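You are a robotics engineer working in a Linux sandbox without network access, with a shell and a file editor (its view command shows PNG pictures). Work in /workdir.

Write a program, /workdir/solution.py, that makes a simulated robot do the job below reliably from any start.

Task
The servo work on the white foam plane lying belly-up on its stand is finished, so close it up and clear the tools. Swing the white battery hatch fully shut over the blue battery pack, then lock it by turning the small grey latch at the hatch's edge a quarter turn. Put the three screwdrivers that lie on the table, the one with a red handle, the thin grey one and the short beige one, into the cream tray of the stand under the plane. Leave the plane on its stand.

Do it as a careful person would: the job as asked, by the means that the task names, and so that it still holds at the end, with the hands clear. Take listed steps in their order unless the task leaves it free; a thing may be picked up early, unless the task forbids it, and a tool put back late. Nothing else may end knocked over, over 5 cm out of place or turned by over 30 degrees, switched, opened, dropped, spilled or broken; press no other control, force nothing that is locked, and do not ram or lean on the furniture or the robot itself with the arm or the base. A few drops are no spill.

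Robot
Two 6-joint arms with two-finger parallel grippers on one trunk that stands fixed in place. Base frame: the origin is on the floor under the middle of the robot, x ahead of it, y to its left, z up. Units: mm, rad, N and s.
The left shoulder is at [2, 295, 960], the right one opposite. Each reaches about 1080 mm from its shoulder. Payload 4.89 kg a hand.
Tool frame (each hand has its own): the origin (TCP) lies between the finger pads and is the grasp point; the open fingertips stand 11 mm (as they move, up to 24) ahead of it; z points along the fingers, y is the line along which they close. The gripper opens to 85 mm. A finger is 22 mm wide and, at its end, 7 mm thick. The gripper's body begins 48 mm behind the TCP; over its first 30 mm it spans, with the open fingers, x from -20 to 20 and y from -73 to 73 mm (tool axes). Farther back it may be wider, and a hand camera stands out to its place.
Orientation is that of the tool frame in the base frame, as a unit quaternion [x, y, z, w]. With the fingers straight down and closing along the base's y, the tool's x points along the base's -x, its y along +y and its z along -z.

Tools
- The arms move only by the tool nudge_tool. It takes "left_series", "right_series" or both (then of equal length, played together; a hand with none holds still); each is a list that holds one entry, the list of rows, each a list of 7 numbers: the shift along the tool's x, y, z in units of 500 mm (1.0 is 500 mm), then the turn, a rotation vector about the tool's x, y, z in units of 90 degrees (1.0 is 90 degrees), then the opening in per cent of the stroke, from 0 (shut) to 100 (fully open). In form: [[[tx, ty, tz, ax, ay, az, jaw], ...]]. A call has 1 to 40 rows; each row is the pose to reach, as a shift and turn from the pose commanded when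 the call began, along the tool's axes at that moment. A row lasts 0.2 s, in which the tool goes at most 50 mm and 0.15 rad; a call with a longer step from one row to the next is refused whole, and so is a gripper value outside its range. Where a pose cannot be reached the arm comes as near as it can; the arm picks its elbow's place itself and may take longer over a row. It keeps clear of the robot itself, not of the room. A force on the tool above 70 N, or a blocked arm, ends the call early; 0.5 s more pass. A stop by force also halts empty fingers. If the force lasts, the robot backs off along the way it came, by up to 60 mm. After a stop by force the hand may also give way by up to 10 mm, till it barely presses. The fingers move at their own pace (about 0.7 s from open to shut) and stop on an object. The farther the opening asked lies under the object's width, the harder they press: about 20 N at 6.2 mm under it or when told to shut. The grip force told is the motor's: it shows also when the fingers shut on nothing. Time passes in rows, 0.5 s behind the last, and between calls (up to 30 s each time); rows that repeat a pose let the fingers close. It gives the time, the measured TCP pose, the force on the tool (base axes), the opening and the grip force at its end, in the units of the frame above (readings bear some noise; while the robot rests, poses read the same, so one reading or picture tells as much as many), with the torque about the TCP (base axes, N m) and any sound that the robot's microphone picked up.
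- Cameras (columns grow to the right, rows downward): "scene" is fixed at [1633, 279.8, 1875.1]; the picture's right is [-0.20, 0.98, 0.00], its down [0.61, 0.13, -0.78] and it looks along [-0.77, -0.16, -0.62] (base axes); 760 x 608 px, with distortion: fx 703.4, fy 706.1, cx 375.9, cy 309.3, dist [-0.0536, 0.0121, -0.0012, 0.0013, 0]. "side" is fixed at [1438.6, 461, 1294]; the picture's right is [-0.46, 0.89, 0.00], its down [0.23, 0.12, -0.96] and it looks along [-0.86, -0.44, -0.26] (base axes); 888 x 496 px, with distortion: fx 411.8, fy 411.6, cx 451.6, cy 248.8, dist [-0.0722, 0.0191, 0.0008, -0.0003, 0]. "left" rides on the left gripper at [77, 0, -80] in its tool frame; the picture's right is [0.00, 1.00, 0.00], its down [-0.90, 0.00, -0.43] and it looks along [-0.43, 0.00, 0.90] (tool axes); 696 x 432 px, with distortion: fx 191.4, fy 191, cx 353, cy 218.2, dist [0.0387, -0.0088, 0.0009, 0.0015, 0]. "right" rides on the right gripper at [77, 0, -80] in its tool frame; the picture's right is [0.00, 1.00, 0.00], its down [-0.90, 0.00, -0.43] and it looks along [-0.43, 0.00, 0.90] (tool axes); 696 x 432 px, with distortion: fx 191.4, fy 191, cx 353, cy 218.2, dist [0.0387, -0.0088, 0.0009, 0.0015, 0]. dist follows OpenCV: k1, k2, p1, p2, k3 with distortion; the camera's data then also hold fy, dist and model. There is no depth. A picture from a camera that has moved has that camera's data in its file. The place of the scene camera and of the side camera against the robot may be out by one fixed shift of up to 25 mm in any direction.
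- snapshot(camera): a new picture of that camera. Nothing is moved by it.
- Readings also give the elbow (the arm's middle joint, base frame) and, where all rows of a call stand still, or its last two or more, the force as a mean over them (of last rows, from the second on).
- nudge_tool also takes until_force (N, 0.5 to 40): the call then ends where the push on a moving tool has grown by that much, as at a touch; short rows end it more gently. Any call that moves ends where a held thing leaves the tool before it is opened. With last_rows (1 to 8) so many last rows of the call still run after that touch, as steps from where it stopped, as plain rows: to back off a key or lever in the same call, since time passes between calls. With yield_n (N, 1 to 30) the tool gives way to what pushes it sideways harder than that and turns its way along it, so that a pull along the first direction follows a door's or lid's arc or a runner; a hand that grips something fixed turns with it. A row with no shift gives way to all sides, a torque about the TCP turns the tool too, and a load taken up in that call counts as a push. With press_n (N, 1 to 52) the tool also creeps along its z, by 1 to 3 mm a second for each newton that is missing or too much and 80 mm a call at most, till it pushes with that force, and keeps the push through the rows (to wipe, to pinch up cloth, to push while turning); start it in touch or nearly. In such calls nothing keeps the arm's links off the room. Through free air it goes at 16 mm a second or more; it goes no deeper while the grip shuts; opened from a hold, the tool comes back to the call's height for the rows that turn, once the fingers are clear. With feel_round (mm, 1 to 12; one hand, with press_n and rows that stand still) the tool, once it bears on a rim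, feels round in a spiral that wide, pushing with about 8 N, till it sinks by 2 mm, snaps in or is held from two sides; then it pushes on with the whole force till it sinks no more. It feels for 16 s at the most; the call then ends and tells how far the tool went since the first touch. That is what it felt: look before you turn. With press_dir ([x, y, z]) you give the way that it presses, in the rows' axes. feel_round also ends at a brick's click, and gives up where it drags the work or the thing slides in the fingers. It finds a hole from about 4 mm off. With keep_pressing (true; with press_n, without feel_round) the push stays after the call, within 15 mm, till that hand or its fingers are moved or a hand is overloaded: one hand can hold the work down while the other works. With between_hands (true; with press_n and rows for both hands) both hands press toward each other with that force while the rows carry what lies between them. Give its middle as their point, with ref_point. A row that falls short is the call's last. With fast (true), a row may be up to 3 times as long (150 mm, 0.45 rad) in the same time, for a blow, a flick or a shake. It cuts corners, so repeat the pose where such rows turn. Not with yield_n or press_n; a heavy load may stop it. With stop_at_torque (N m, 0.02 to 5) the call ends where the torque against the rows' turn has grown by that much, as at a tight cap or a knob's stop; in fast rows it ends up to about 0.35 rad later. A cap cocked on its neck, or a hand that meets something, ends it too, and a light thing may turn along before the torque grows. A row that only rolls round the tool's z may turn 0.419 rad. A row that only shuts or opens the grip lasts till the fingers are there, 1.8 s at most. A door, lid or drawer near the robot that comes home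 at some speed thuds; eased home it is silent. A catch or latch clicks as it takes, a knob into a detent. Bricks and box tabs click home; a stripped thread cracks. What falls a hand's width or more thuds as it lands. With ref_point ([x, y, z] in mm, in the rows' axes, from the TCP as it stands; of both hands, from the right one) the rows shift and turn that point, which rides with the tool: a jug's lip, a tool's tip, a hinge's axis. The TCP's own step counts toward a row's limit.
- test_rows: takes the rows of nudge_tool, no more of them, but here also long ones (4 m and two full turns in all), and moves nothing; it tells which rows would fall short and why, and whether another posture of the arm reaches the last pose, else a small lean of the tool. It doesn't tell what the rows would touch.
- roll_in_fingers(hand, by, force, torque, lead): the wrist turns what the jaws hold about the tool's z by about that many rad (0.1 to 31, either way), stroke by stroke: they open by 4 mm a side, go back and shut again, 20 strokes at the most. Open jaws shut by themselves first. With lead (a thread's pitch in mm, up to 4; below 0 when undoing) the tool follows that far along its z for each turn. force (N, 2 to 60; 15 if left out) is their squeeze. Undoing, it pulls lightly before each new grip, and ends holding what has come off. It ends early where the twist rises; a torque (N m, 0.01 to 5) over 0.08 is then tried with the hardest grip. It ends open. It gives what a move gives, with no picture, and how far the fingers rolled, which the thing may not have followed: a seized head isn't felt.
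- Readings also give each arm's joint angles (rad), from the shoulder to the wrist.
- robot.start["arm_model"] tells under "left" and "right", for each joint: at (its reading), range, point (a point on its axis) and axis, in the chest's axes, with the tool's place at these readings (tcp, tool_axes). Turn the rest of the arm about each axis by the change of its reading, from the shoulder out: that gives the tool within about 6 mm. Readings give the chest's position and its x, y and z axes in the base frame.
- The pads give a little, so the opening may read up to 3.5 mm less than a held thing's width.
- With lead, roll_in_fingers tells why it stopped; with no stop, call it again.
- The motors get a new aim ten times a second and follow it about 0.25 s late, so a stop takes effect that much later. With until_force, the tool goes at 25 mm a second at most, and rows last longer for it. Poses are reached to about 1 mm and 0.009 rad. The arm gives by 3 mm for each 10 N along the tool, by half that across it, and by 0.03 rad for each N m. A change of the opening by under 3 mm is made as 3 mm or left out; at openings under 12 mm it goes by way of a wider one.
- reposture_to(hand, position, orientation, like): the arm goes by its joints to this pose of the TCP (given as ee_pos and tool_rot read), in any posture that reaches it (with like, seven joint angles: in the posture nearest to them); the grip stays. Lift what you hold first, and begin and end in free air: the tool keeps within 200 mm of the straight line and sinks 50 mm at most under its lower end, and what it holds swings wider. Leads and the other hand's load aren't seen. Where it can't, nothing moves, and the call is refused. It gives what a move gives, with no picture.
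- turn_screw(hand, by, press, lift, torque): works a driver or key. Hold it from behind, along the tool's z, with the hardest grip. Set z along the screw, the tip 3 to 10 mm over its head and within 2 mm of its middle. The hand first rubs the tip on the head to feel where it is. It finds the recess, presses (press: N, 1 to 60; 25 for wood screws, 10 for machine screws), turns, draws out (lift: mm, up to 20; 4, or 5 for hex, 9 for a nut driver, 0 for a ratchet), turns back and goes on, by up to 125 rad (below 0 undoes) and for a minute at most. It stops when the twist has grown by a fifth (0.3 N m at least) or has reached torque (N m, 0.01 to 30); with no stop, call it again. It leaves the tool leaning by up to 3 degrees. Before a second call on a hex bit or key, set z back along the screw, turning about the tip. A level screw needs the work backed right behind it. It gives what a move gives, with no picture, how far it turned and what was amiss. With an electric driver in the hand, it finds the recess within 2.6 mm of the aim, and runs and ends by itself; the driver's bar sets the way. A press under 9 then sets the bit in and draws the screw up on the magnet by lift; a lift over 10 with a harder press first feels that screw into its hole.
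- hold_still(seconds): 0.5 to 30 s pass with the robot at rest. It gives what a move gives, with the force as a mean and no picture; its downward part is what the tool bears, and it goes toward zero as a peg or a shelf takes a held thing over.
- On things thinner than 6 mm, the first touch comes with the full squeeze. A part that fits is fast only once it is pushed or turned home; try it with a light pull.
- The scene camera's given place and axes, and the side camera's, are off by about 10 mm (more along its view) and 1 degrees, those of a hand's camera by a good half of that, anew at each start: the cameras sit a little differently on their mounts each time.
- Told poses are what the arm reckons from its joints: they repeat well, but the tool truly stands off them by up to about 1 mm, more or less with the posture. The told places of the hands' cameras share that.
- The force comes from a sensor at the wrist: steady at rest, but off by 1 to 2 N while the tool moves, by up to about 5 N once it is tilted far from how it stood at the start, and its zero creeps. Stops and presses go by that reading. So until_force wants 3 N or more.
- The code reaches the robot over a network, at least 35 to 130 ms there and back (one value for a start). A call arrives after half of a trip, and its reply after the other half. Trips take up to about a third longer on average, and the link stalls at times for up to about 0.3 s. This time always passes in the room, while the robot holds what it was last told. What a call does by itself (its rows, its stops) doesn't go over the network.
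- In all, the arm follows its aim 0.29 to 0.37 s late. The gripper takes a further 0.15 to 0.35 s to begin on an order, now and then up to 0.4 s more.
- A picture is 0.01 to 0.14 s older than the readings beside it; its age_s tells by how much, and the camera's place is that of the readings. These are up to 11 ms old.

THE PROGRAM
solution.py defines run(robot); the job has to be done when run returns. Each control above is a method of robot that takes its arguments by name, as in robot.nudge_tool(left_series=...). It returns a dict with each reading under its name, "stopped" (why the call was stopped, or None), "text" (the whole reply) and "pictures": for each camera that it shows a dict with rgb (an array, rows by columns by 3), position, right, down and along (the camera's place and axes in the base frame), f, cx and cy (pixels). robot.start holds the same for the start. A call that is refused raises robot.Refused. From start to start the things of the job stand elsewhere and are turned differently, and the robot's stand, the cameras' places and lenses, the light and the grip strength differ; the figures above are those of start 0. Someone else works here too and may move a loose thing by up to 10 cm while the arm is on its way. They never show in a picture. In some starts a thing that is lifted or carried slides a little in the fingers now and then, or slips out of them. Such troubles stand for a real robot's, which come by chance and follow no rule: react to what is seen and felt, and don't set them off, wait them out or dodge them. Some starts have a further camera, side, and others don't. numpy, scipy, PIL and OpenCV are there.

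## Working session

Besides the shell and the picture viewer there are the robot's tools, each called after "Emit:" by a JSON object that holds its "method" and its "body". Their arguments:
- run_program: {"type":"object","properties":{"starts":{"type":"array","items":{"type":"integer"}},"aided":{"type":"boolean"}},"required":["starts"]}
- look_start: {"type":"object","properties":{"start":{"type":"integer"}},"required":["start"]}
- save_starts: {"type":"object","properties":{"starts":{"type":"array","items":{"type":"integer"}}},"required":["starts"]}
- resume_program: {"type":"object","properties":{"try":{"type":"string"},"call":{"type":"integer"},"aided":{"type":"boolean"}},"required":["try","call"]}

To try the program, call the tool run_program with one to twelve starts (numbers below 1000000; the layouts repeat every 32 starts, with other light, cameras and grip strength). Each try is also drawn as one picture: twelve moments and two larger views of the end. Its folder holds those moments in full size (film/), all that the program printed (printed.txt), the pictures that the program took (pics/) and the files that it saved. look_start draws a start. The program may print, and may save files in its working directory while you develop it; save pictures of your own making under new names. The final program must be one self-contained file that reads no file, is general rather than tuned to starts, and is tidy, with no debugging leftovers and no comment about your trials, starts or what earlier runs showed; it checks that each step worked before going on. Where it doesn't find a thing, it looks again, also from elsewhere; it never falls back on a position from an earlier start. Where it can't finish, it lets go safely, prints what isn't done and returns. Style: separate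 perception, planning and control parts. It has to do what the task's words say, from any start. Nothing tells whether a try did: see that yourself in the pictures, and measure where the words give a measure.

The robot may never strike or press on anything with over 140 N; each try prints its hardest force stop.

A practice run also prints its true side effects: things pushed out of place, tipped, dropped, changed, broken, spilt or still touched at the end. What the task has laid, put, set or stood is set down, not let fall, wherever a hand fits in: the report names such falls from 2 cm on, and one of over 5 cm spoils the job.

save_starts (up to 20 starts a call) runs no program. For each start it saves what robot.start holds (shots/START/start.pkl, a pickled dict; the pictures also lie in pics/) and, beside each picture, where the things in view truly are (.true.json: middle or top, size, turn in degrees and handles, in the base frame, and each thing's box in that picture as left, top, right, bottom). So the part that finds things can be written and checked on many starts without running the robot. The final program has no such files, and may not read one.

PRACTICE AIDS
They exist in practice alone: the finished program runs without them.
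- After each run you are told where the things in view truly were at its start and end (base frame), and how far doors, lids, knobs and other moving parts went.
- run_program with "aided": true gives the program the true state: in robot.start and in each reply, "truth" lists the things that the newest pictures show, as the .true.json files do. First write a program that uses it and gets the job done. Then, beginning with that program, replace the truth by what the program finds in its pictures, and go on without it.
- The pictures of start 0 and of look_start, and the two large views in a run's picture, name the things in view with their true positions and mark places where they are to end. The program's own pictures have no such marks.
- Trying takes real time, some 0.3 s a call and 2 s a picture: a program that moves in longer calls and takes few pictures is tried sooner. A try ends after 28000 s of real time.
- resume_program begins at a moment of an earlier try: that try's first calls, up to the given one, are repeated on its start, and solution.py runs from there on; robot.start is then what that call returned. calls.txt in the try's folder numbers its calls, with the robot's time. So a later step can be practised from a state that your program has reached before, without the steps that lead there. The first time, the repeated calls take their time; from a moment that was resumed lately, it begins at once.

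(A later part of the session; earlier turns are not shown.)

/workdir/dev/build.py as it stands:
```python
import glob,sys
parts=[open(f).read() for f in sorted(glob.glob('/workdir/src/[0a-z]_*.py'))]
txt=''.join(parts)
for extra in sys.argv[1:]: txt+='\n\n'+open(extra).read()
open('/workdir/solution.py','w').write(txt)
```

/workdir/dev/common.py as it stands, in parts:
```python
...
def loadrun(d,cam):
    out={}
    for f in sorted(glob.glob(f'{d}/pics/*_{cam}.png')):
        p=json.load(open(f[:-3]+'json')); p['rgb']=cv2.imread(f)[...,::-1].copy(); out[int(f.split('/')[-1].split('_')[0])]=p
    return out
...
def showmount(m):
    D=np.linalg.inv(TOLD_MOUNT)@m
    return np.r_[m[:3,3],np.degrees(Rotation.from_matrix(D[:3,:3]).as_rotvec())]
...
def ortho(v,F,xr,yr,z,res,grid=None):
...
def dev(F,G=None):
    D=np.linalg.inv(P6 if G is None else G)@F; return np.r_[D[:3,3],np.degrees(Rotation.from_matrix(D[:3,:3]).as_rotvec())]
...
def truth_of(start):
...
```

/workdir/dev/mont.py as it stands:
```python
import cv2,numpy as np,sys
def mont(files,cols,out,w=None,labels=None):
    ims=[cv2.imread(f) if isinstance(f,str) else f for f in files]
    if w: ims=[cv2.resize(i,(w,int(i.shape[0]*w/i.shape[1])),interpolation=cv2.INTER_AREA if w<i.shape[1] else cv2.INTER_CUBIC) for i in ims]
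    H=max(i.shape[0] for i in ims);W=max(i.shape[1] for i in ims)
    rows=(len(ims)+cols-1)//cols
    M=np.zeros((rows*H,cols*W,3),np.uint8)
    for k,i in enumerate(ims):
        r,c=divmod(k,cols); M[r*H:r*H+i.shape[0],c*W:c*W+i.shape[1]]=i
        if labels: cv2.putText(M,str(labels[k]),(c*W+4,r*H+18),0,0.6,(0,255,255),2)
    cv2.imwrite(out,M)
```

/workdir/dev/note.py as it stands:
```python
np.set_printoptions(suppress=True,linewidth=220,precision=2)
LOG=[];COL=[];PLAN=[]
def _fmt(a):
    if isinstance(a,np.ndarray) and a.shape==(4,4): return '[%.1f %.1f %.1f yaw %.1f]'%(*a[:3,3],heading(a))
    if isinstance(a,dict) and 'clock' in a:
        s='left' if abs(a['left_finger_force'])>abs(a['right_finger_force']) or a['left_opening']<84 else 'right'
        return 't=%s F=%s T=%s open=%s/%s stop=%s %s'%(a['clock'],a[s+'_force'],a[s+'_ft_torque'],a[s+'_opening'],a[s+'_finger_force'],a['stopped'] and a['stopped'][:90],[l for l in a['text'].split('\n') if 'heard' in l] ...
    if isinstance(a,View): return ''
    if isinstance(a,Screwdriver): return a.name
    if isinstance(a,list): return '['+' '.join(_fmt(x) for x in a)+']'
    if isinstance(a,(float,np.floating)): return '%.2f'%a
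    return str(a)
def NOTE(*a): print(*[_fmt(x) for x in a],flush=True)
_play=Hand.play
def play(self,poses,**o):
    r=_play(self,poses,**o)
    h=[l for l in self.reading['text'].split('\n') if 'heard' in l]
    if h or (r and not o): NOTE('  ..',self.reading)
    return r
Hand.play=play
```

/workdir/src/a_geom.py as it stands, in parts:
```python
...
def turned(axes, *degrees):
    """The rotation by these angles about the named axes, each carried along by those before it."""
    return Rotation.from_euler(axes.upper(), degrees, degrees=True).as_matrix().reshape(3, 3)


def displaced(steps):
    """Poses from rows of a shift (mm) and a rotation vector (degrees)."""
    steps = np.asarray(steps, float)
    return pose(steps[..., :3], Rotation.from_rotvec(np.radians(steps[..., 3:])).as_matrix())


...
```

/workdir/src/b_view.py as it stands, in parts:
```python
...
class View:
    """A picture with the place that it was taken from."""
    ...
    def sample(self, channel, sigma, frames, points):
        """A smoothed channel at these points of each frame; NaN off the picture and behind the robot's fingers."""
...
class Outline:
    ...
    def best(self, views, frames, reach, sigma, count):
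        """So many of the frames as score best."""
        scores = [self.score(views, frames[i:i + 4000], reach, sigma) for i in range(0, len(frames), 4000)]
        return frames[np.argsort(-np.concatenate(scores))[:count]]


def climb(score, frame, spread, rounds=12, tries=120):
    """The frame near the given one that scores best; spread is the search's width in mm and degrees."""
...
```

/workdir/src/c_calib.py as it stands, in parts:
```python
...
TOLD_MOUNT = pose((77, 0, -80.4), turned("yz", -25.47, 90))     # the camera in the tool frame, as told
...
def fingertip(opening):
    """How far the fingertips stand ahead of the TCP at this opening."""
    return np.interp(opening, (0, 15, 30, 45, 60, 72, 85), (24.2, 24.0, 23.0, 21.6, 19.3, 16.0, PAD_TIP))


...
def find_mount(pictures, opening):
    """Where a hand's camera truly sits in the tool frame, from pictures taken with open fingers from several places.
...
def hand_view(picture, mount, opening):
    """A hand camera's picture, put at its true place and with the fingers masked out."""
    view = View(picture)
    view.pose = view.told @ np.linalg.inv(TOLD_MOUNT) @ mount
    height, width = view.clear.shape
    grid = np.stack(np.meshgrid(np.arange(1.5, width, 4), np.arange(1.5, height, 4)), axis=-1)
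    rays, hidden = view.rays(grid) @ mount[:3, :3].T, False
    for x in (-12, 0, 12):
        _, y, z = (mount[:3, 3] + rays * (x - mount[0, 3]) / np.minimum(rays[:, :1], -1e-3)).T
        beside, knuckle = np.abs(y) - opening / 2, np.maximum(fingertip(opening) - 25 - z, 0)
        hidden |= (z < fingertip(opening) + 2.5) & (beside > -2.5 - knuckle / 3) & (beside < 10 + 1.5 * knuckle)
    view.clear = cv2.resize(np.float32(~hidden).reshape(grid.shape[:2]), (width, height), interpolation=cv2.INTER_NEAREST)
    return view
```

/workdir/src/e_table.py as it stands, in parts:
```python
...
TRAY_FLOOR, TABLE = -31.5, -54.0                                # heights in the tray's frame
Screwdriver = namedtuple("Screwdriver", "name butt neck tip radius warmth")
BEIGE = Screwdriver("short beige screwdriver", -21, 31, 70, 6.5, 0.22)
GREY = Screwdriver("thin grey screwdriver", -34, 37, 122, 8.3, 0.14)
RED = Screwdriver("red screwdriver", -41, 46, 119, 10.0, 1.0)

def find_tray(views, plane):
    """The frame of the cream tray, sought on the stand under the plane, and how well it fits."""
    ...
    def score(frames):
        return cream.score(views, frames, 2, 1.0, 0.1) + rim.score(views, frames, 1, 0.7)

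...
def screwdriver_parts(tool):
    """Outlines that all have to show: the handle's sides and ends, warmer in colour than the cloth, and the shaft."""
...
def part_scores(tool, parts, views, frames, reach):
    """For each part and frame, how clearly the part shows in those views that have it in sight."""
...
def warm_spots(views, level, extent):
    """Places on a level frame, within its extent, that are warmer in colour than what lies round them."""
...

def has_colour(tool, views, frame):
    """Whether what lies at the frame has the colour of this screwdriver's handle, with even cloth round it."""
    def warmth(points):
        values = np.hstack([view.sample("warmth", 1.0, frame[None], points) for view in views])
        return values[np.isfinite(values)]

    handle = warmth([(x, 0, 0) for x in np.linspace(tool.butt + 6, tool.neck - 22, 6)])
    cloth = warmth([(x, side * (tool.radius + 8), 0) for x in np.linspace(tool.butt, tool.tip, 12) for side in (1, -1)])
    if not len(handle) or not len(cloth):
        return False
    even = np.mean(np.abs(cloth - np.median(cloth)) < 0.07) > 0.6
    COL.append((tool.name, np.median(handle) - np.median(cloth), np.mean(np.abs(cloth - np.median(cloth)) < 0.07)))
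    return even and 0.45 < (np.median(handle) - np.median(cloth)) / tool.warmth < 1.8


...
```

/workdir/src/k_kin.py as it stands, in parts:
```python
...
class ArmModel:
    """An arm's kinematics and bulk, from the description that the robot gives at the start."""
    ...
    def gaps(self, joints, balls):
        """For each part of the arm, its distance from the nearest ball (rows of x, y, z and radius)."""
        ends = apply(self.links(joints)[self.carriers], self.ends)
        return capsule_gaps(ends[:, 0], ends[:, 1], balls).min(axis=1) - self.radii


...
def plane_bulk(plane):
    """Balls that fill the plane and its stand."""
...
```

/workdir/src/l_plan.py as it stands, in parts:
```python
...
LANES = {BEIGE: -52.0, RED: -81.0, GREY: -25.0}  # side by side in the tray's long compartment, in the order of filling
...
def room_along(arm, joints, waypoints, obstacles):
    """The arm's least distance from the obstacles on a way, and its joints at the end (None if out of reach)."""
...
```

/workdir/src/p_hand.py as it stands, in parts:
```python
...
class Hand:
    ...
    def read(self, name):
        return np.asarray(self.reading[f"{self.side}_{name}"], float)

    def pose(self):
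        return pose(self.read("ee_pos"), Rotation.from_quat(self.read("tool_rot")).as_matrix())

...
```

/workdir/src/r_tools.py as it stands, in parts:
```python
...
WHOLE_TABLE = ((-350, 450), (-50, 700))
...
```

View /workdir/out/a.png

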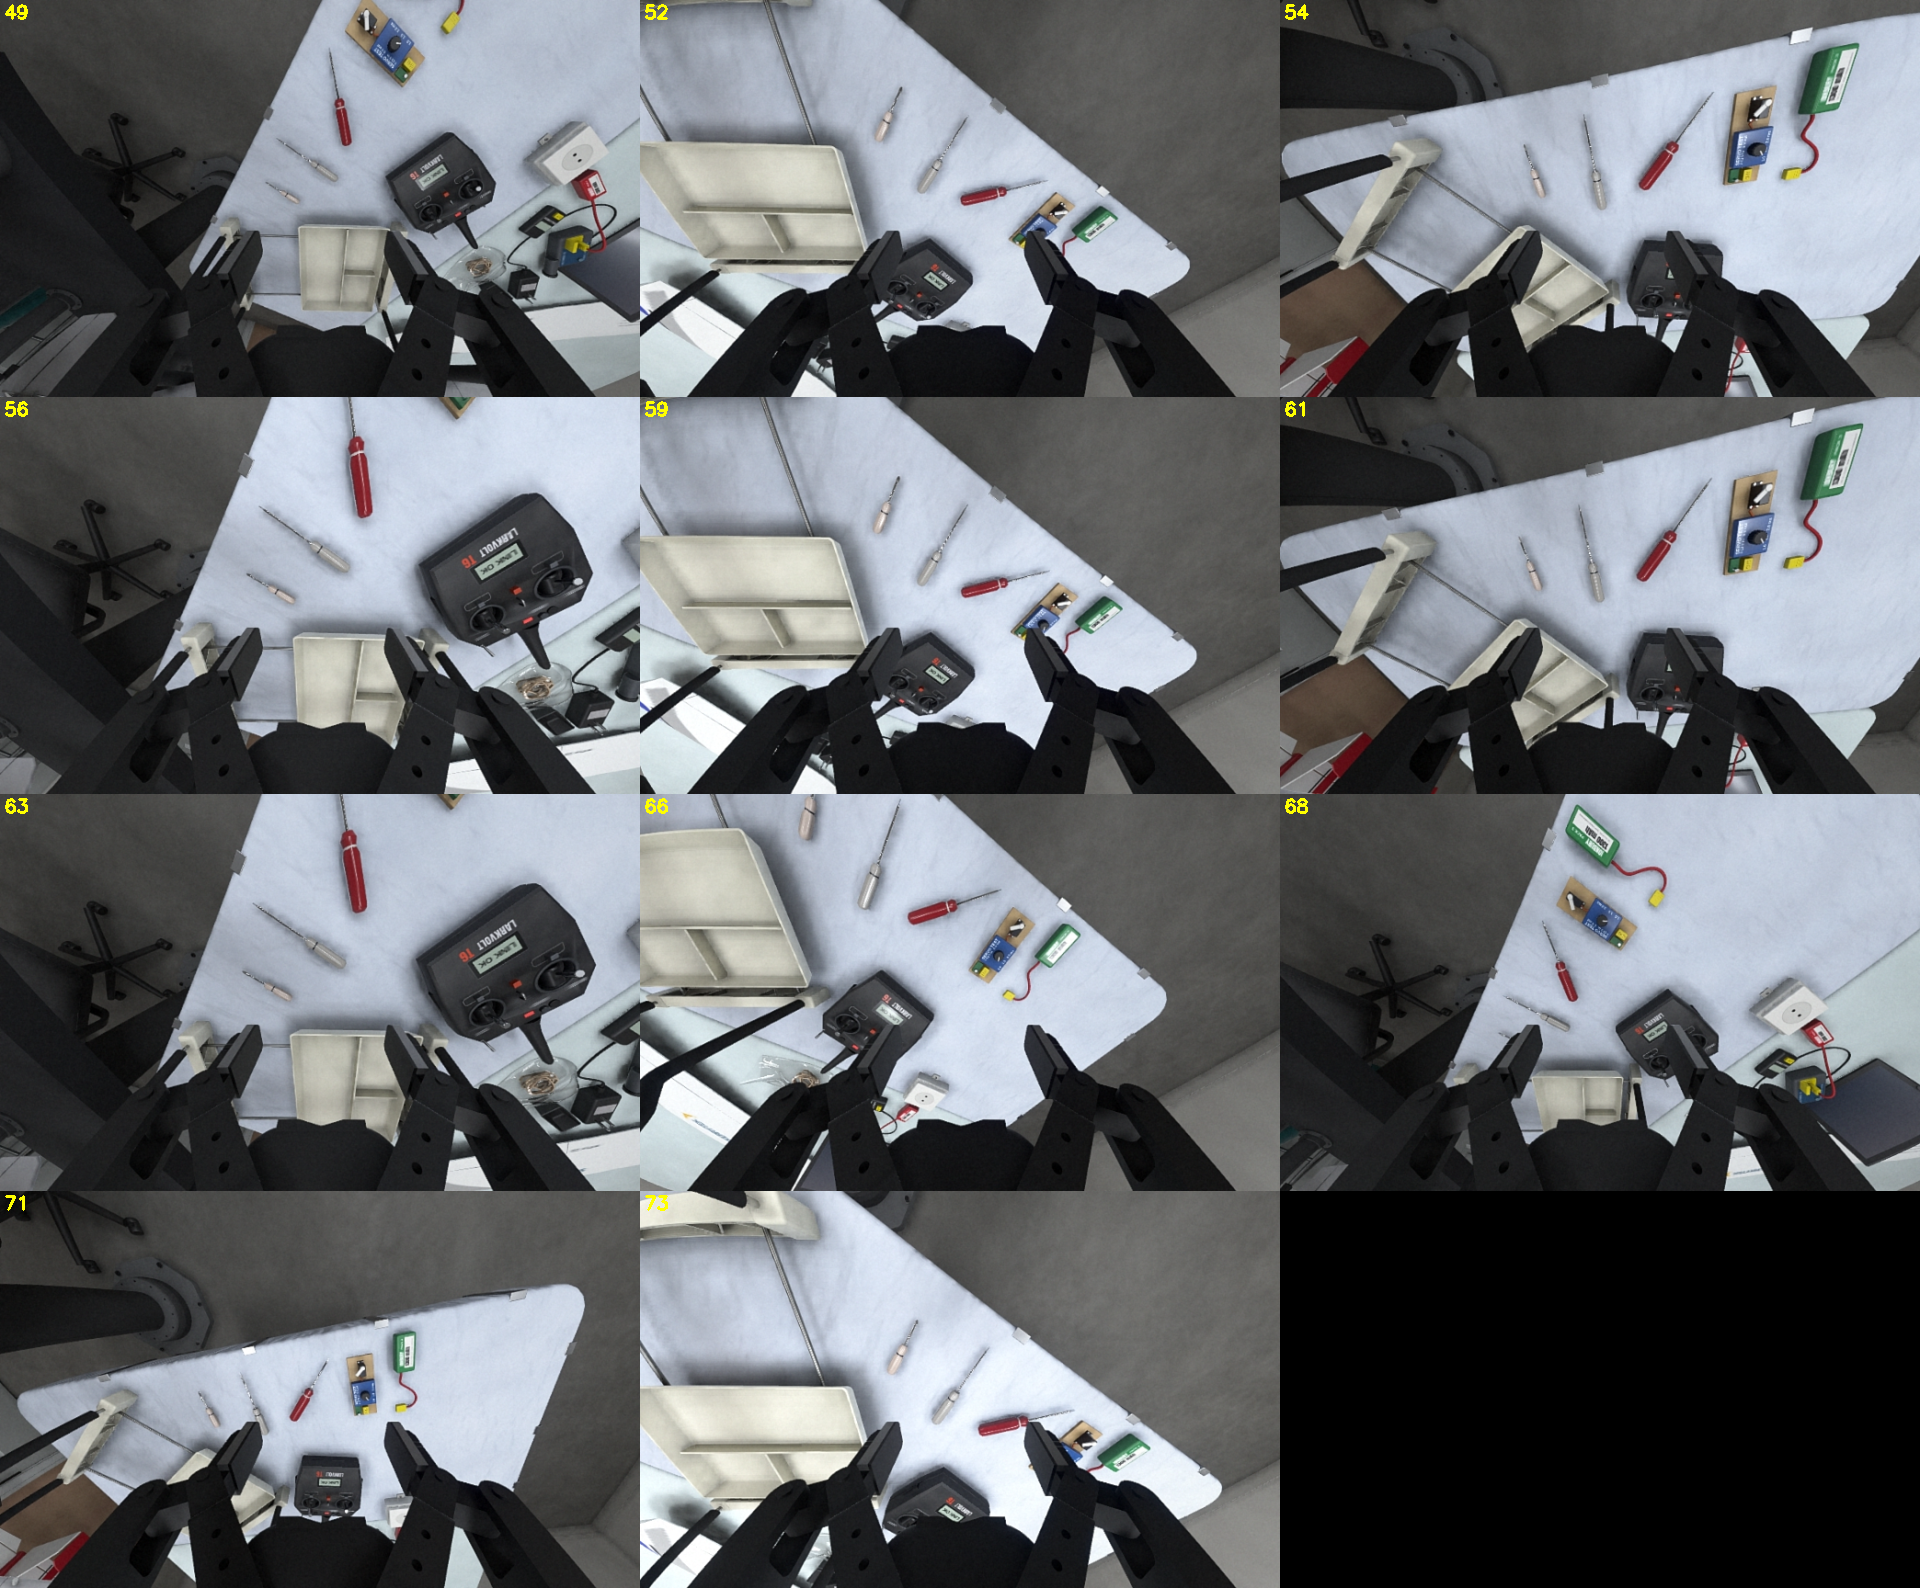

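```bash
cd /workdir && python3 - <<'E'
s=open('/workdir/src/e_table.py').read()
s=s.replace("6.5, 0.22)","6.5, 0.2)").replace("10.0, 1.0)","10.0, 0.9)")
i=s.index('def has_colour')
s=s[:i]+'''def has_colour(tool, views, frames):
    """For each frame, whether it has the colour of this screwdriver's handle, with even cloth round it."""
    def warmth(points):
        return np.ma.masked_invalid(np.hstack([view.sample("warmth", 1.0, frames, points) for view in views]))

    handle = warmth([(x, 0, 0) for x in np.linspace(tool.butt + 6, tool.neck - 18, 5)])
    around = warmth([(x, side * (tool.radius + 8), 0) for x in np.linspace(tool.butt, tool.tip, 8) for side in (1, -1)])
    cloth = np.ma.median(around, axis=1)
    even = (np.abs(around - cloth[:, None]) < 0.07).mean(axis=1) > 0.6
    share = (np.ma.median(handle, axis=1) - cloth) / tool.warmth
    return (even & (share > 0.45) & (share < 1.8)).filled(False)


def find_screwdriver(tool, views, table, extent):
    """The screwdriver's frame if it lies on the table (a level frame) within the extent in x and y, else None."""
    parts, level = screwdriver_parts(tool), table @ pose((0, 0, tool.radius - 0.5))
    turns = displaced([(0, 0, 0, 0, 0, yaw) for yaw in range(0, 360, 10)])
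    frames = (level @ pose(warm_spots(views, level, extent))[:, None] @ turns).reshape(-1, 4, 4)
    if len(frames):
        frames = frames[in_batches(lambda batch: has_colour(tool, views, batch), frames)]
    if not len(frames):
        return None
    rough = in_batches(lambda batch: part_scores(tool, parts[:4], views, batch, 4).mean(axis=0), frames)
    best, found = 0.25, None
    for _ in range(8):
        frame = frames[rough.argmax()]
        rough[(np.linalg.norm(frames[:, :3, 3] - frame[:3, 3], axis=1) < 25) & (frames[:, :3, 0] @ frame[:3, 0] > 0)] = -1
        frame, _ = climb(lambda f: part_scores(tool, parts, views, f, 2.5).mean(axis=0), frame, (3, 2, 0, 0, 0, 4), 8, 80)
        weakest = part_scores(tool, parts, views, frame[None], 3).min()
        LOG.append((tool.name, frame, part_scores(tool, parts, views, frame[None], 3)[:, 0]))
        if weakest > best and has_colour(tool, views, frame[None])[0]:
            best, found = weakest, frame
    return found
'''
open('/workdir/src/e_table.py','w').write(s)
s=open('/workdir/src/b_view.py').read()
s=s.replace('''        scores = [self.score(views, frames[i:i + 4000], reach, sigma) for i in range(0, len(frames), 4000)]
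        return frames[np.argsort(-np.concatenate(scores))[:count]]

''','''        return frames[np.argsort(-in_batches(lambda batch: self.score(views, batch, reach, sigma), frames))[:count]]


def in_batches(function, frames):
    return np.concatenate([function(frames[i:i + 4000]) for i in range(0, len(frames), 4000)])

''')
open('/workdir/src/b_view.py','w').write(s)
s=open('/workdir/src/c_calib.py').read()
s=s.replace('''        hidden |= (z < fingertip(opening) + 2.5) & (beside > -2.5 - knuckle / 3) & (beside < 10 + 1.5 * knuckle)
''','''        hidden |= (z < fingertip(opening) + 2.5) & (beside < 10 + 1.5 * knuckle) & ((beside > -2.5 - knuckle / 3) | (z < -44))
''')
open('/workdir/src/c_calib.py','w').write(s)
E
cat > dev/t.py <<'E'
exec(open('/workdir/dev/common.py').read())
R=loadrun('runs/006_start3','left'); ks=[k for k in R if k>0]; print(ks)
m,f=find_mount([R[k] for k in ks[:4]],85); print(showmount(m),f)
tr=truth_of(3)
vs=[hand_view(R[k],m,85) for k in ks]
T,s=find_tray(vs[:4],tr['plane']); print(dev(T,tr['tray']),s)
for sel in [vs[:4]]+[[v] for v in vs[:4]+vs[7:]]:
  for tool in LANES:
    LOG=[];t=time.time(); F=find_screwdriver(tool,sel,T@pose((0,0,TABLE)),WHOLE_TABLE)
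    print(tool.name,None if F is None else dev(F,tr[tool])[[0,1,5]],[l[2] for l in sorted(LOG,key=lambda l:-l[2].min())[:2]],round(time.time()-t,1))
st=pickle.load(open('shots/3/start.pkl','rb')); arm=ArmModel(st,'left'); q=np.array(st['left_joint angles'])[arm.moving]
B=plane_bulk(tr['plane']); Ts=[View(R[k]).told@np.linalg.inv(TOLD_MOUNT) for k in R]
for a,b in zip(Ts,Ts[1:]):
    r,q=room_along(arm,q,[a,b],B); print(b[:3,3],round(r),arm.gaps(q,B).round())
E
python3 dev/t.py
```

```text
[49, 52, 54, 56, 59, 61, 63, 66, 68, 71, 73]
[ 77.44   0.7  -85.95  -0.23   0.13  -0.39] 0.51020747423172
[ 1.26  0.3  -1.94  0.    0.    0.53] 0.6597376465797424
short beige screwdriver [0.24 1.36 0.07] [array([0.77, 0.77, 0.77, 0.73, 0.69]), array([0.72, 0.55, 0.95, 0.76, 0.23])] 0.6
red screwdriver [0.18 0.52 0.92] [array([0.8 , 0.81, 0.79, 0.77, 0.88]), array([0.15, 0.27, 0.6 , 0.35, 0.14])] 0.5
thin grey screwdriver [2.02 0.83 0.52] [array([0.77, 0.78, 0.69, 0.67, 0.67]), array([0.64, 0.22, 0.86, 0.59, 0.06])] 0.6
short beige screwdriver [ 1.31  2.1  -0.25] [array([0.68, 0.68, 0.69, 0.6 , 0.69]), array([0.48, 0.57, 0.87, 0.34, 0.15])] 0.2
red screwdriver [-0.08  1.61  0.45] [array([0.83, 0.84, 0.77, 0.77, 0.96]), array([0.82, 0.86, 0.77, 0.73, 0.96])] 0.2
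thin grey screwdriver [2.67 1.52 0.35] [array([0.69, 0.71, 0.7 , 0.6 , 0.6 ]), array([0.52, 0.33, 0.73, 0.9 , 0.13])] 0.3
short beige screwdriver [-0.07  0.82  0.17] [array([0.87, 0.83, 0.82, 0.78, 0.84]), array([0.82, 0.88, 0.74, 0.79, 0.06])] 0.2
red screwdriver [ 0.69 -0.95  1.65] [array([0.75, 0.76, 0.75, 0.71, 0.79]), array([0.75, 0.76, 0.76, 0.7 , 0.82])] 0.2
thin grey screwdriver [1.46 0.03 0.46] [array([0.78, 0.8 , 0.64, 0.71, 0.57]), array([0.75, 0.68, 0.93, 0.06, 0.24])] 0.2
short beige screwdriver [-0.89  1.46 -0.26] [array([0.79, 0.79, 0.81, 0.77, 0.58]), array([0.77, 0.76, 0.48, 0.93, 0.01])] 0.2
red screwdriver [-0.   -0.07  1.07] [array([0.8 , 0.86, 0.78, 0.81, 0.89]), array([0.12, 0.4 , 0.64, 0.44, 0.14])] 0.2
thin grey screwdriver [2.07 0.66 0.8 ] [array([0.8 , 0.79, 0.64, 0.67, 0.7 ]), array([0.41, 0.49, 1.  , 1.  , 0.01])] 0.2
short beige screwdriver [ 1.4   1.84 -0.01] [array([0.77, 0.76, 0.81, 0.76, 0.72]), array([0.63, 0.43, 0.66, 0.23, 0.29])] 0.2
red screwdriver [0.43 1.68 0.15] [array([0.84, 0.91, 0.84, 0.81, 0.45]), array([0.87, 0.91, 0.84, 0.82, 0.43])] 0.1
thin grey screwdriver [2.02 0.91 0.71] [array([0.84, 0.84, 0.8 , 0.73, 0.87]), array([0.35, 0.67, 0.78, 0.85, 0.07])] 0.2
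short beige screwdriver None [array([0.98, 0.7 , 0.99, 1.  , 0.4 ]), array([0.71, 0.98, 1.  , 0.98, 0.09])] 0.2
red screwdriver [-1.03  0.68  0.14] [array([0.86, 0.88, 0.79, 0.79, 0.95]), array([0.83, 0.83, 0.22, 0.24, 0.91])] 0.2
thin grey screwdriver [ 0.73  1.06 -0.08] [array([0.83, 0.8 , 0.78, 0.8 , 0.9 ]), array([0.78, 0.84, 0.7 , 0.76, 0.04])] 0.3
short beige screwdriver None [array([0.69, 0.59, 0.94, 0.18, 0.14]), array([0.79, 0.77, 0.85, 0.92, 0.11])] 0.3
red screwdriver [-2.43  2.32 -0.31] [array([0.82, 0.79, 0.74, 0.76, 0.84]), array([0.24, 0.38, 0.91, 0.01, 0.01])] 0.3
thin grey screwdriver [ 1.41  2.07 -0.23] [array([0.6 , 0.62, 0.69, 0.56, 0.65]), array([0.63, 0.52, 0.52, 0.62, 0.04])] 0.3
short beige screwdriver [-1.81  1.47 -5.15] [array([0.63, 0.64, 0.66, 0.6 , 0.49]), array([0.98, 0.32, 1.  , 0.98, 0.05])] 0.3
red screwdriver [-2.32  0.83  0.39] [array([0.71, 0.8 , 0.67, 0.59, 0.54]), array([0.74, 0.79, 0.67, 0.6 , 0.52])] 0.2
thin grey screwdriver None [array([0.59, 0.52, 0.09, 1.  , 0.04]), array([0.86, 0.62, 0.71, 0.53, 0.04])] 0.3
short beige screwdriver [-0.3   1.11 -0.09] [array([0.88, 0.87, 0.79, 0.77, 0.74]), array([0.99, 0.79, 0.93, 0.46, 0.29])] 0.2
red screwdriver None [array([0.59, 0.61, 0.76, 0.  , 0.51]), array([0.6 , 0.5 , 0.  , 0.72, 0.01])] 0.2
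thin grey screwdriver [ 0.9  -0.5   1.07] [array([0.79, 0.74, 0.59, 0.69, 0.78]), array([0.47, 0.73, 0.22, 0.99, 0.05])] 0.2
[ 715.5   269.92 1063.7 ] 53 [ 53. 219. 285. 163. 163. 161. 183. 222. 137.]
[701.27 302.66 983.52] 50 [ 50. 223. 281. 172. 171. 188. 205. 183. 214.]
[695.68 272.98 963.24] 50 [ 51. 217. 253. 144. 144. 156. 171. 212. 177.]
[698.12 222.01 953.73] 50 [ 50. 208. 220. 101. 100. 108. 149. 202. 129.]
[711.14 300.61 982.64] 48 [ 48. 219. 280. 170. 170. 189. 207. 190. 207.]
[705.16 269.27 961.92] 48 [ 48. 214. 253. 143. 143. 157. 178. 219. 169.]
[704.92 219.26 952.05] 47 [ 47. 204. 221.  99.  99. 109. 142. 201. 131.]
[ 846.06  365.35 1013.88] 22 [ 22. 181. 271. 257. 248. 242. 215. 276. 252.]
[ 845.47  364.54 1012.47] 22 [ 22. 182. 271. 256. 247. 241. 245. 300. 217.]
[ 739.82  446.91 1012.24] 26 [ 41. 232. 313. 299. 292. 336. 316. 373. 317.]
[645.45 281.36 932.86] 43 [ 61. 229. 233. 132. 126. 154. 148. 129. 206.]
```

```bash
cd /workdir && sed -i 's/best, found = 0.25, None/best, found = 0.33, None/' src/e_table.py && python3 dev/build.py dev/note.py && python3 -c "import solution"
```

```text
(no output)
```

Emit:
{"method": "run_program", "body": {"starts": [3], "aided": true}}

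```text
start 3: the program ran to its end; ended at 204 s after 109 calls; force stops 0; side effects: none; picture: runs/007_start3/film.png
truly, at the start (base frame, mm): battery hatch middle [686.0, -105.0, 1166.0], turned to 80.0 degrees (shut 0.0, open 165.0); hatch latch middle [615.0, -51.0, 1131.0], turned to 90.0 degrees (shut 0.0, open 90.0); flat screwdriver middle [761.0, 363.0, 770.0], turned 95.0 degrees; parts tray middle [705.0, -36.0, 797.0], turned 168.0 degrees; fine screwdriver middle [681.0, 267.0, 768.0], turned 135.0 degrees; pocket screwdriver middle [605.0, 202.0, 766.0], turned 135.0 degrees; left main wheel middle [567.0, -175.0, 1194.0], turned to -0.2 degrees (shut 0.0, open 360.0); right main wheel middle [611.0, 73.0, 1200.0], turned to -0.2 degrees (shut 0.0, open 360.0); elevator link adjuster middle [211.0, -20.0, 1092.0], turned to 360.0 degrees (shut 0.0, open 1080.0); rudder link adjuster middle [219.0, 45.0, 1033.0], turned to -360.0 degrees (shut 0.0, open 1080.0); elevator middle [173.0, 25.0, 1068.0], turned to 3.0 degrees (shut 0.0, open 30.0); foam trainer plane middle [554.0, -41.0, 1037.0], turned 170.0 degrees; battery strap middle [656.0, -80.0, 1086.0], its own corners [[661.0, -94.0, 1064.0], [645.0, -92.0, 1065.0], [653.0, -53.0, 1090.0], [669.0, -56.0, 1089.0]], 79% lying open; battery pack middle [659.0, -72.0, 1074.0], turned 170.0 degrees; rudder middle [146.0, 33.0, 976.0], turned to -3.0 degrees (shut 0.0, open 35.0)
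truly, at the end (base frame, mm): battery hatch middle [690.0, -65.0, 1121.0], turned to -0.0 degrees (shut 0.0, open 165.0); hatch latch middle [616.0, -54.0, 1131.0], turned to 0.0 degrees (shut 0.0, open 90.0); flat screwdriver middle [638.0, 35.0, 798.0], turned -100.0 degrees; parts tray middle [704.0, -35.0, 797.0], turned 169.0 degrees; fine screwdriver middle [692.0, 28.0, 797.0], turned -101.0 degrees; pocket screwdriver middle [665.0, 53.0, 795.0], turned -101.0 degrees; model stand middle [635.0, -33.0, 939.0], turned 168.0 degrees; elevator trim slider middle [907.0, 146.0, 815.0], slid to 0.0 (shut -9.0, open 9.0); left main wheel middle [566.0, -175.0, 1193.0], turned to -0.1 degrees (shut 0.0, open 360.0); elevator stick middle [925.0, 115.0, 831.0], turned to -0.0 degrees (shut 0.0, open 25.0); aileron gimbal middle [925.0, 115.0, 802.0], turned to 0.0 degrees (shut 0.0, open 25.0); foam trainer plane middle [553.0, -41.0, 1037.0], turned 170.0 degrees; transmitter power switch middle [949.0, 159.0, 814.0], slid to 11.0 (shut 0.0, open 11.0); throttle cut switch middle [933.0, 57.0, 817.0], turned to -16.0 degrees (shut -16.0, open 16.0); radio transmitter middle [970.0, 124.0, 791.0], turned -149.0 degrees; rudder trim slider middle [980.0, 190.0, 815.0], slid to 0.0 (shut -9.0, open 9.0)
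truly, parts that move: battery hatch turns from 0 (shut) to 165 (open) degrees: 80 at the start, -0 to 80 on the way, -0 at the end; hatch latch turns from 0 (shut) to 90 (open) degrees: 90 at the start, 0 to 90 on the way, 0 at the end; left main wheel turns from 0 (shut) to 360 (open) degrees: -0.2 at the start, -0.2 to -0.1 on the way, -0.1 at the end; right main wheel turns from 0 (shut) to 360 (open) degrees: -0.2 at the start, -0.2 to -0.1 on the way, -0.1 at the end; elevator link adjuster turns from 0 (shut) to 1080 (open) degrees: 360 at the start, 360 to 360 on the way, 360 at the end; rudder link adjuster turns from 0 (shut) to 1080 (open) degrees: -360 at the start, -360 to -360 on the way, -360 at the end; elevator turns from 0 (shut) to 30 (open) degrees: 3 at the start, 3 to 3.4 on the way, 3.4 at the end; rudder turns from 0 (shut) to 35 (open) degrees: -3 at the start, -3 to -3 on the way, -3 at the end
.7] T=[0.01, 0.02, -0.01] open=14.1/39.5 stop=None 
lifted  t=94.2 F=[0.4, 0.6, -0.9] T=[-0.06, 0.07, 0.02] open=14.1/39.8 stop=None 
yard  t=99.2 F=[-0.1, 1.1, -0.8] T=[-0.15, -0.01, -0.01] open=14.1/39.4 stop=None 
over  t=104.1 F=[0.5, 0.9, -0.6] T=[-0.12, 0.07, -0.03] open=14.1/39.9 stop=None 
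laid True [2.0 -1.2 -9.2 yaw -0.1] t=108.7 F=[0.4, 1.4, 0.8] T=[-0.15, 0.09, -0.02] open=14.1/39.5 stop=stopped in row 19 (left hand): the force on the tool changed by as much as was asked; the  
open  t=110.7 F=[0.5, 1.0, 0.2] T=[-0.11, 0.08, -0.02] open=21.6/0.0 stop=None 
check []
plan red screwdriver [763.1 324.8 771.0 yaw 95.5] [0 0 0 False -4 15.26 15.26]
seen red screwdriver [763.3 323.6 771.0 yaw 95.1]
touch True [0.1 0.4 3.9 yaw -0.0] t=130.2 F=[0.2, 0.6, 1.1] T=[-0.1, 0.06, 0.0] open=36.3/0.0 stop=stopped in row 18 (left hand): the force on the tool changed by as much as was asked; the  
grip [0.9 0.1 0.7 yaw -0.0] t=133.5 F=[0.5, 0.5, 0.4] T=[-0.07, 0.08, -0.02] open=22.0/40.3 stop=None 
lifted  t=135.6 F=[0.6, 0.5, -0.8] T=[-0.07, 0.09, -0.02] open=22.0/39.6 stop=None 
yard  t=141.6 F=[0.1, 0.6, -0.4] T=[-0.09, 0.02, 0.01] open=21.6/39.9 stop=None 
over  t=146.7 F=[1.1, 0.0, -0.9] T=[0.01, 0.18, 0.0] open=21.6/40.2 stop=None 
laid True [0.2 1.7 -23.9 yaw 0.0] t=149.8 F=[0.5, 0.5, 0.6] T=[-0.08, 0.07, 0.02] open=21.6/39.6 stop=stopped in row 12 (left hand): the force on the tool changed by as much as was asked; the  
open  t=151.8 F=[0.2, 0.4, 0.3] T=[-0.05, 0.04, 0.02] open=27.9/0.1 stop=None 
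check []
plan thin grey screwdriver [710.7 236.2 768.4 yaw 135.2] [180 0 0 False 4 12.91 12.54]
seen thin grey screwdriver [709.7 237.9 768.4 yaw 135.0]
touch True [-0.0 -0.6 2.9 yaw 0.1] t=175.4 F=[0.3, 0.3, 1.0] T=[-0.05, 0.06, 0.0] open=32.8/0.5 stop=stopped in row 18 (left hand): the force on the tool changed by as much as was asked; the  
grip [0.2 0.2 -0.2 yaw -0.4] t=178.8 F=[0.3, 0.3, -0.2] T=[-0.05, 0.07, 0.0] open=18.0/40.0 stop=None 
lifted  t=180.8 F=[0.2, 0.9, -0.7] T=[-0.11, 0.03, -0.02] open=18.0/39.8 stop=None 
yard  t=188.0 F=[0.9, 1.0, -0.3] T=[-0.13, 0.14, -0.01] open=18.0/39.8 stop=None 
over  t=192.1 F=[0.1, 0.6, 0.1] T=[-0.08, 0.04, -0.01] open=18.0/40.1 stop=None 
laid True [0.1 0.8 -8.9 yaw 0.2] t=196.6 F=[0.1, 0.9, 1.4] T=[-0.18, 0.07, -0.01] open=18.0/40.1 stop=stopped in row 19 (left hand): the force on the tool changed by as much as was asked; the  
open  t=198.7 F=[0.2, 0.8, 0.1] T=[-0.1, 0.05, 0.0] open=25.3/0.0 stop=None 
check []
```

```bash
cd /workdir && head -14 runs/007_start3/printed.txt && cat > dev/t.py <<'E'
exec(open('/workdir/dev/common.py').read())
R=loadrun('runs/007_start3','left'); ks=[k for k in R if k>0][4:]; print(ks)
mont([R[k]['rgb'][...,::-1] for k in ks],3,'out/a.png',w=600,labels=ks)
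E
python3 dev/t.py
```

```text
plane [612.5 -52.8 1125.5 yaw -9.8] [77.1 0.4 -79.5 yaw 90.6] 80.00
  .. t=27.3 F=[-0.1, -0.5, 0.7] T=[0.07, -0.02, 0.01] open=0.0/30.1 stop=stopped in row 13 (right hand): the force on the tool changed by as much as was asked; the ['heard: thud']
hatch 0.33 1.00 [612.8 -52.1 1124.9 yaw -10.0]
latch turn [0.2 -0.2 29.1 yaw -179.6] t=50.5 F=[1.7, -2.5, 2.2] T=[-0.06, -0.38, -0.01] open=4.0/36.6 stop=None 
latch 91.50 -0.50 [612.0 -52.1 1125.1 yaw -10.0]
tray [704.0 -35.9 812.2 yaw -11.5] 0.66 [77.5 1.5 -86.1 yaw 90.0]
plan short beige screwdriver [620.8 184.1 764.2 yaw 134.3] [0 15 0 False 4 18.00 18.00]
seen short beige screwdriver [621.6 183.9 764.2 yaw 135.6]
touch True [-0.5 -0.3 -0.4 yaw -0.0] t=88.8 F=[0.4, 0.5, 0.5] T=[-0.08, 0.06, 0.03] open=29.7/0.0 stop=stopped in row 16 (left hand): the force on the tool changed by as much as was asked; the  
grip [0.3 -0.1 -3.4 yaw 0.3] t=92.2 F=[-0.1, 0.0, -0.7] T=[0.01, 0.02, -0.01] open=14.1/39.5 stop=None 
lifted  t=94.2 F=[0.4, 0.6, -0.9] T=[-0.06, 0.07, 0.02] open=14.1/39.8 stop=None 
yard  t=99.2 F=[-0.1, 1.1, -0.8] T=[-0.15, -0.01, -0.01] open=14.1/39.4 stop=None 
over  t=104.1 F=[0.5, 0.9, -0.6] T=[-0.12, 0.07, -0.03] open=14.1/39.9 stop=None 
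laid True [2.0 -1.2 -9.2 yaw -0.1] t=108.7 F=[0.4, 1.4, 0.8] T=[-0.15, 0.09, -0.02] open=14.1/39.5 stop=stopped in row 19 (left hand): the force on the tool changed by as much as was asked; the  
[59, 68, 70, 75, 79, 84, 87, 95, 98, 102, 106, 111, 113, 121, 123, 127, 130, 135]
```

View /workdir/out/a.png

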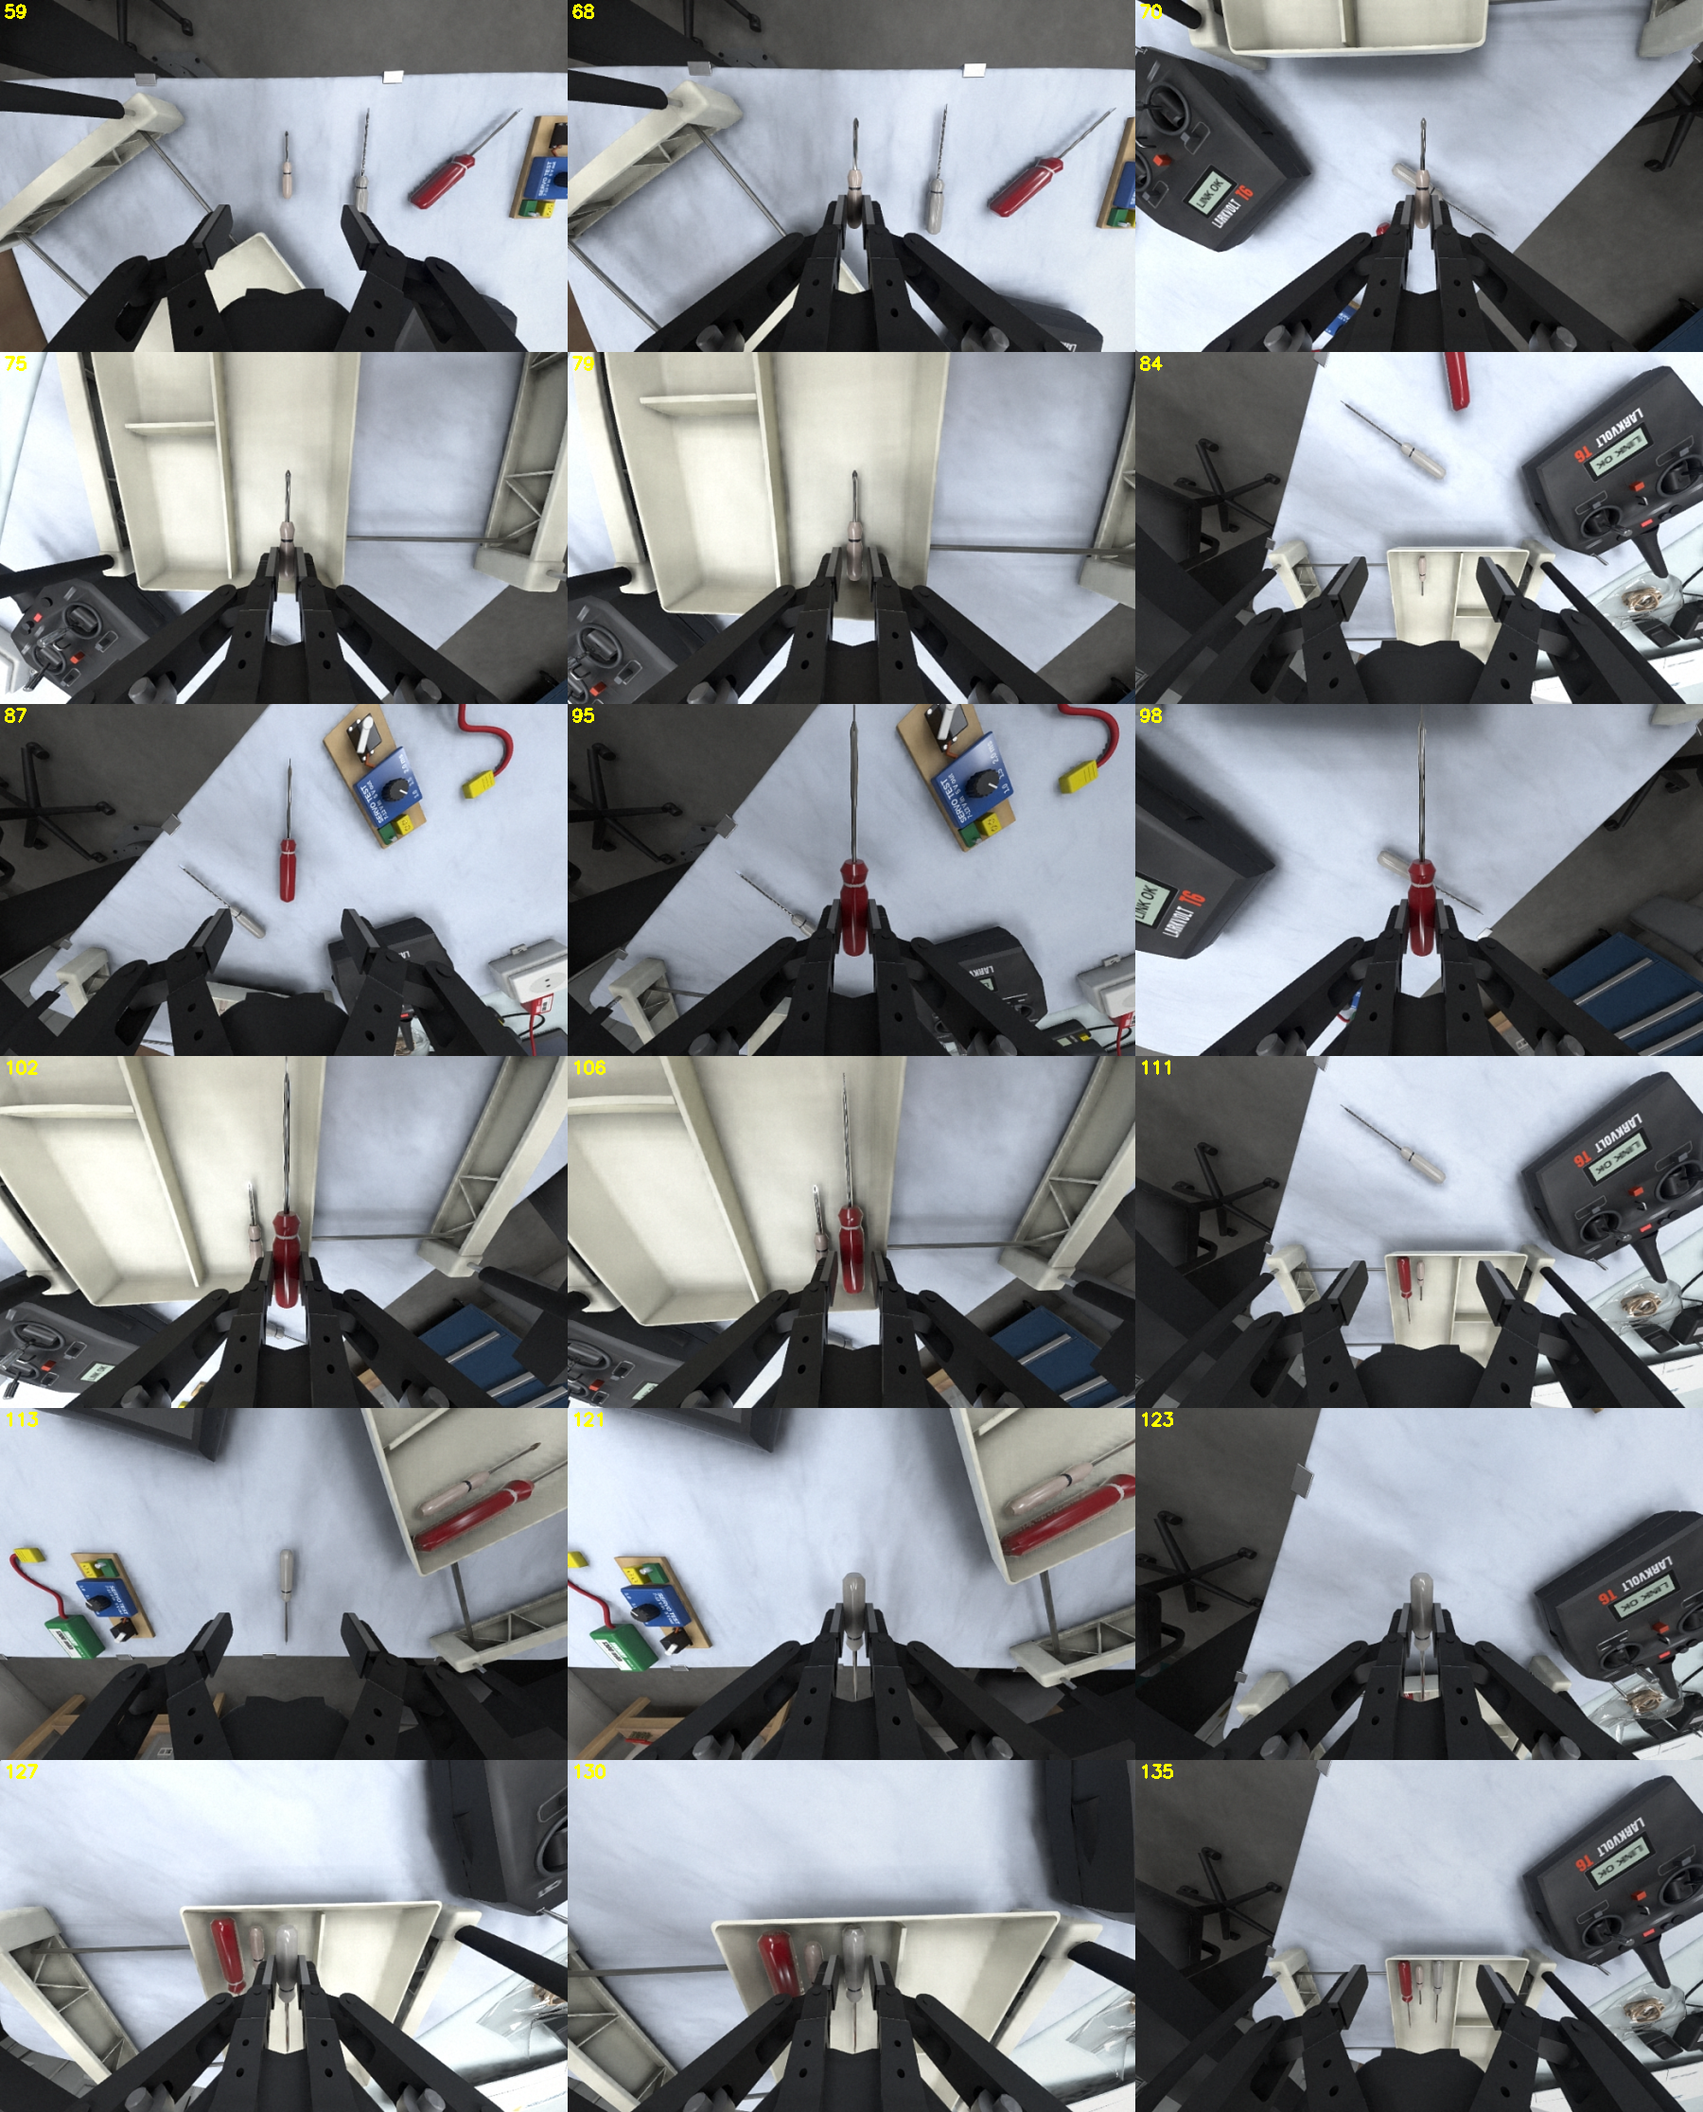

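```bash
cd /workdir && cat > dev/t.py <<'E'
exec(open('/workdir/dev/common.py').read())
R=loadrun('runs/007_start3','left'); ks=[k for k in R if k>0]
m,f=find_mount([R[k] for k in ks[:4]],85)
T=pose((704,-35.5,814),turned('z',-11.5))
ims=[cv2.resize(R[k]['rgb'][130:330,250:460,::-1],None,fx=2.8,fy=2.8,interpolation=cv2.INTER_CUBIC) for k in (79,102,106)]
ims+=[ortho(hand_view(R[k],m,85),T,(-125,20),(20,160),-18,0.25,10) for k in (84,111,135)]
mont(ims,3,'out/a.png')
for k in (75,79,102,106,127,130): print(k,dev(View(R[k]).told@np.linalg.inv(TOLD_MOUNT),T)[:3])
E
python3 dev/t.py
```

```text
75 [-53.75 108.83  38.45]
79 [-53.11 109.74   4.15]
102 [-80.63  94.52  36.36]
106 [-80.17  94.62  16.96]
127 [-26.45 101.82  36.08]
130 [-26.41 101.68   1.7 ]
```

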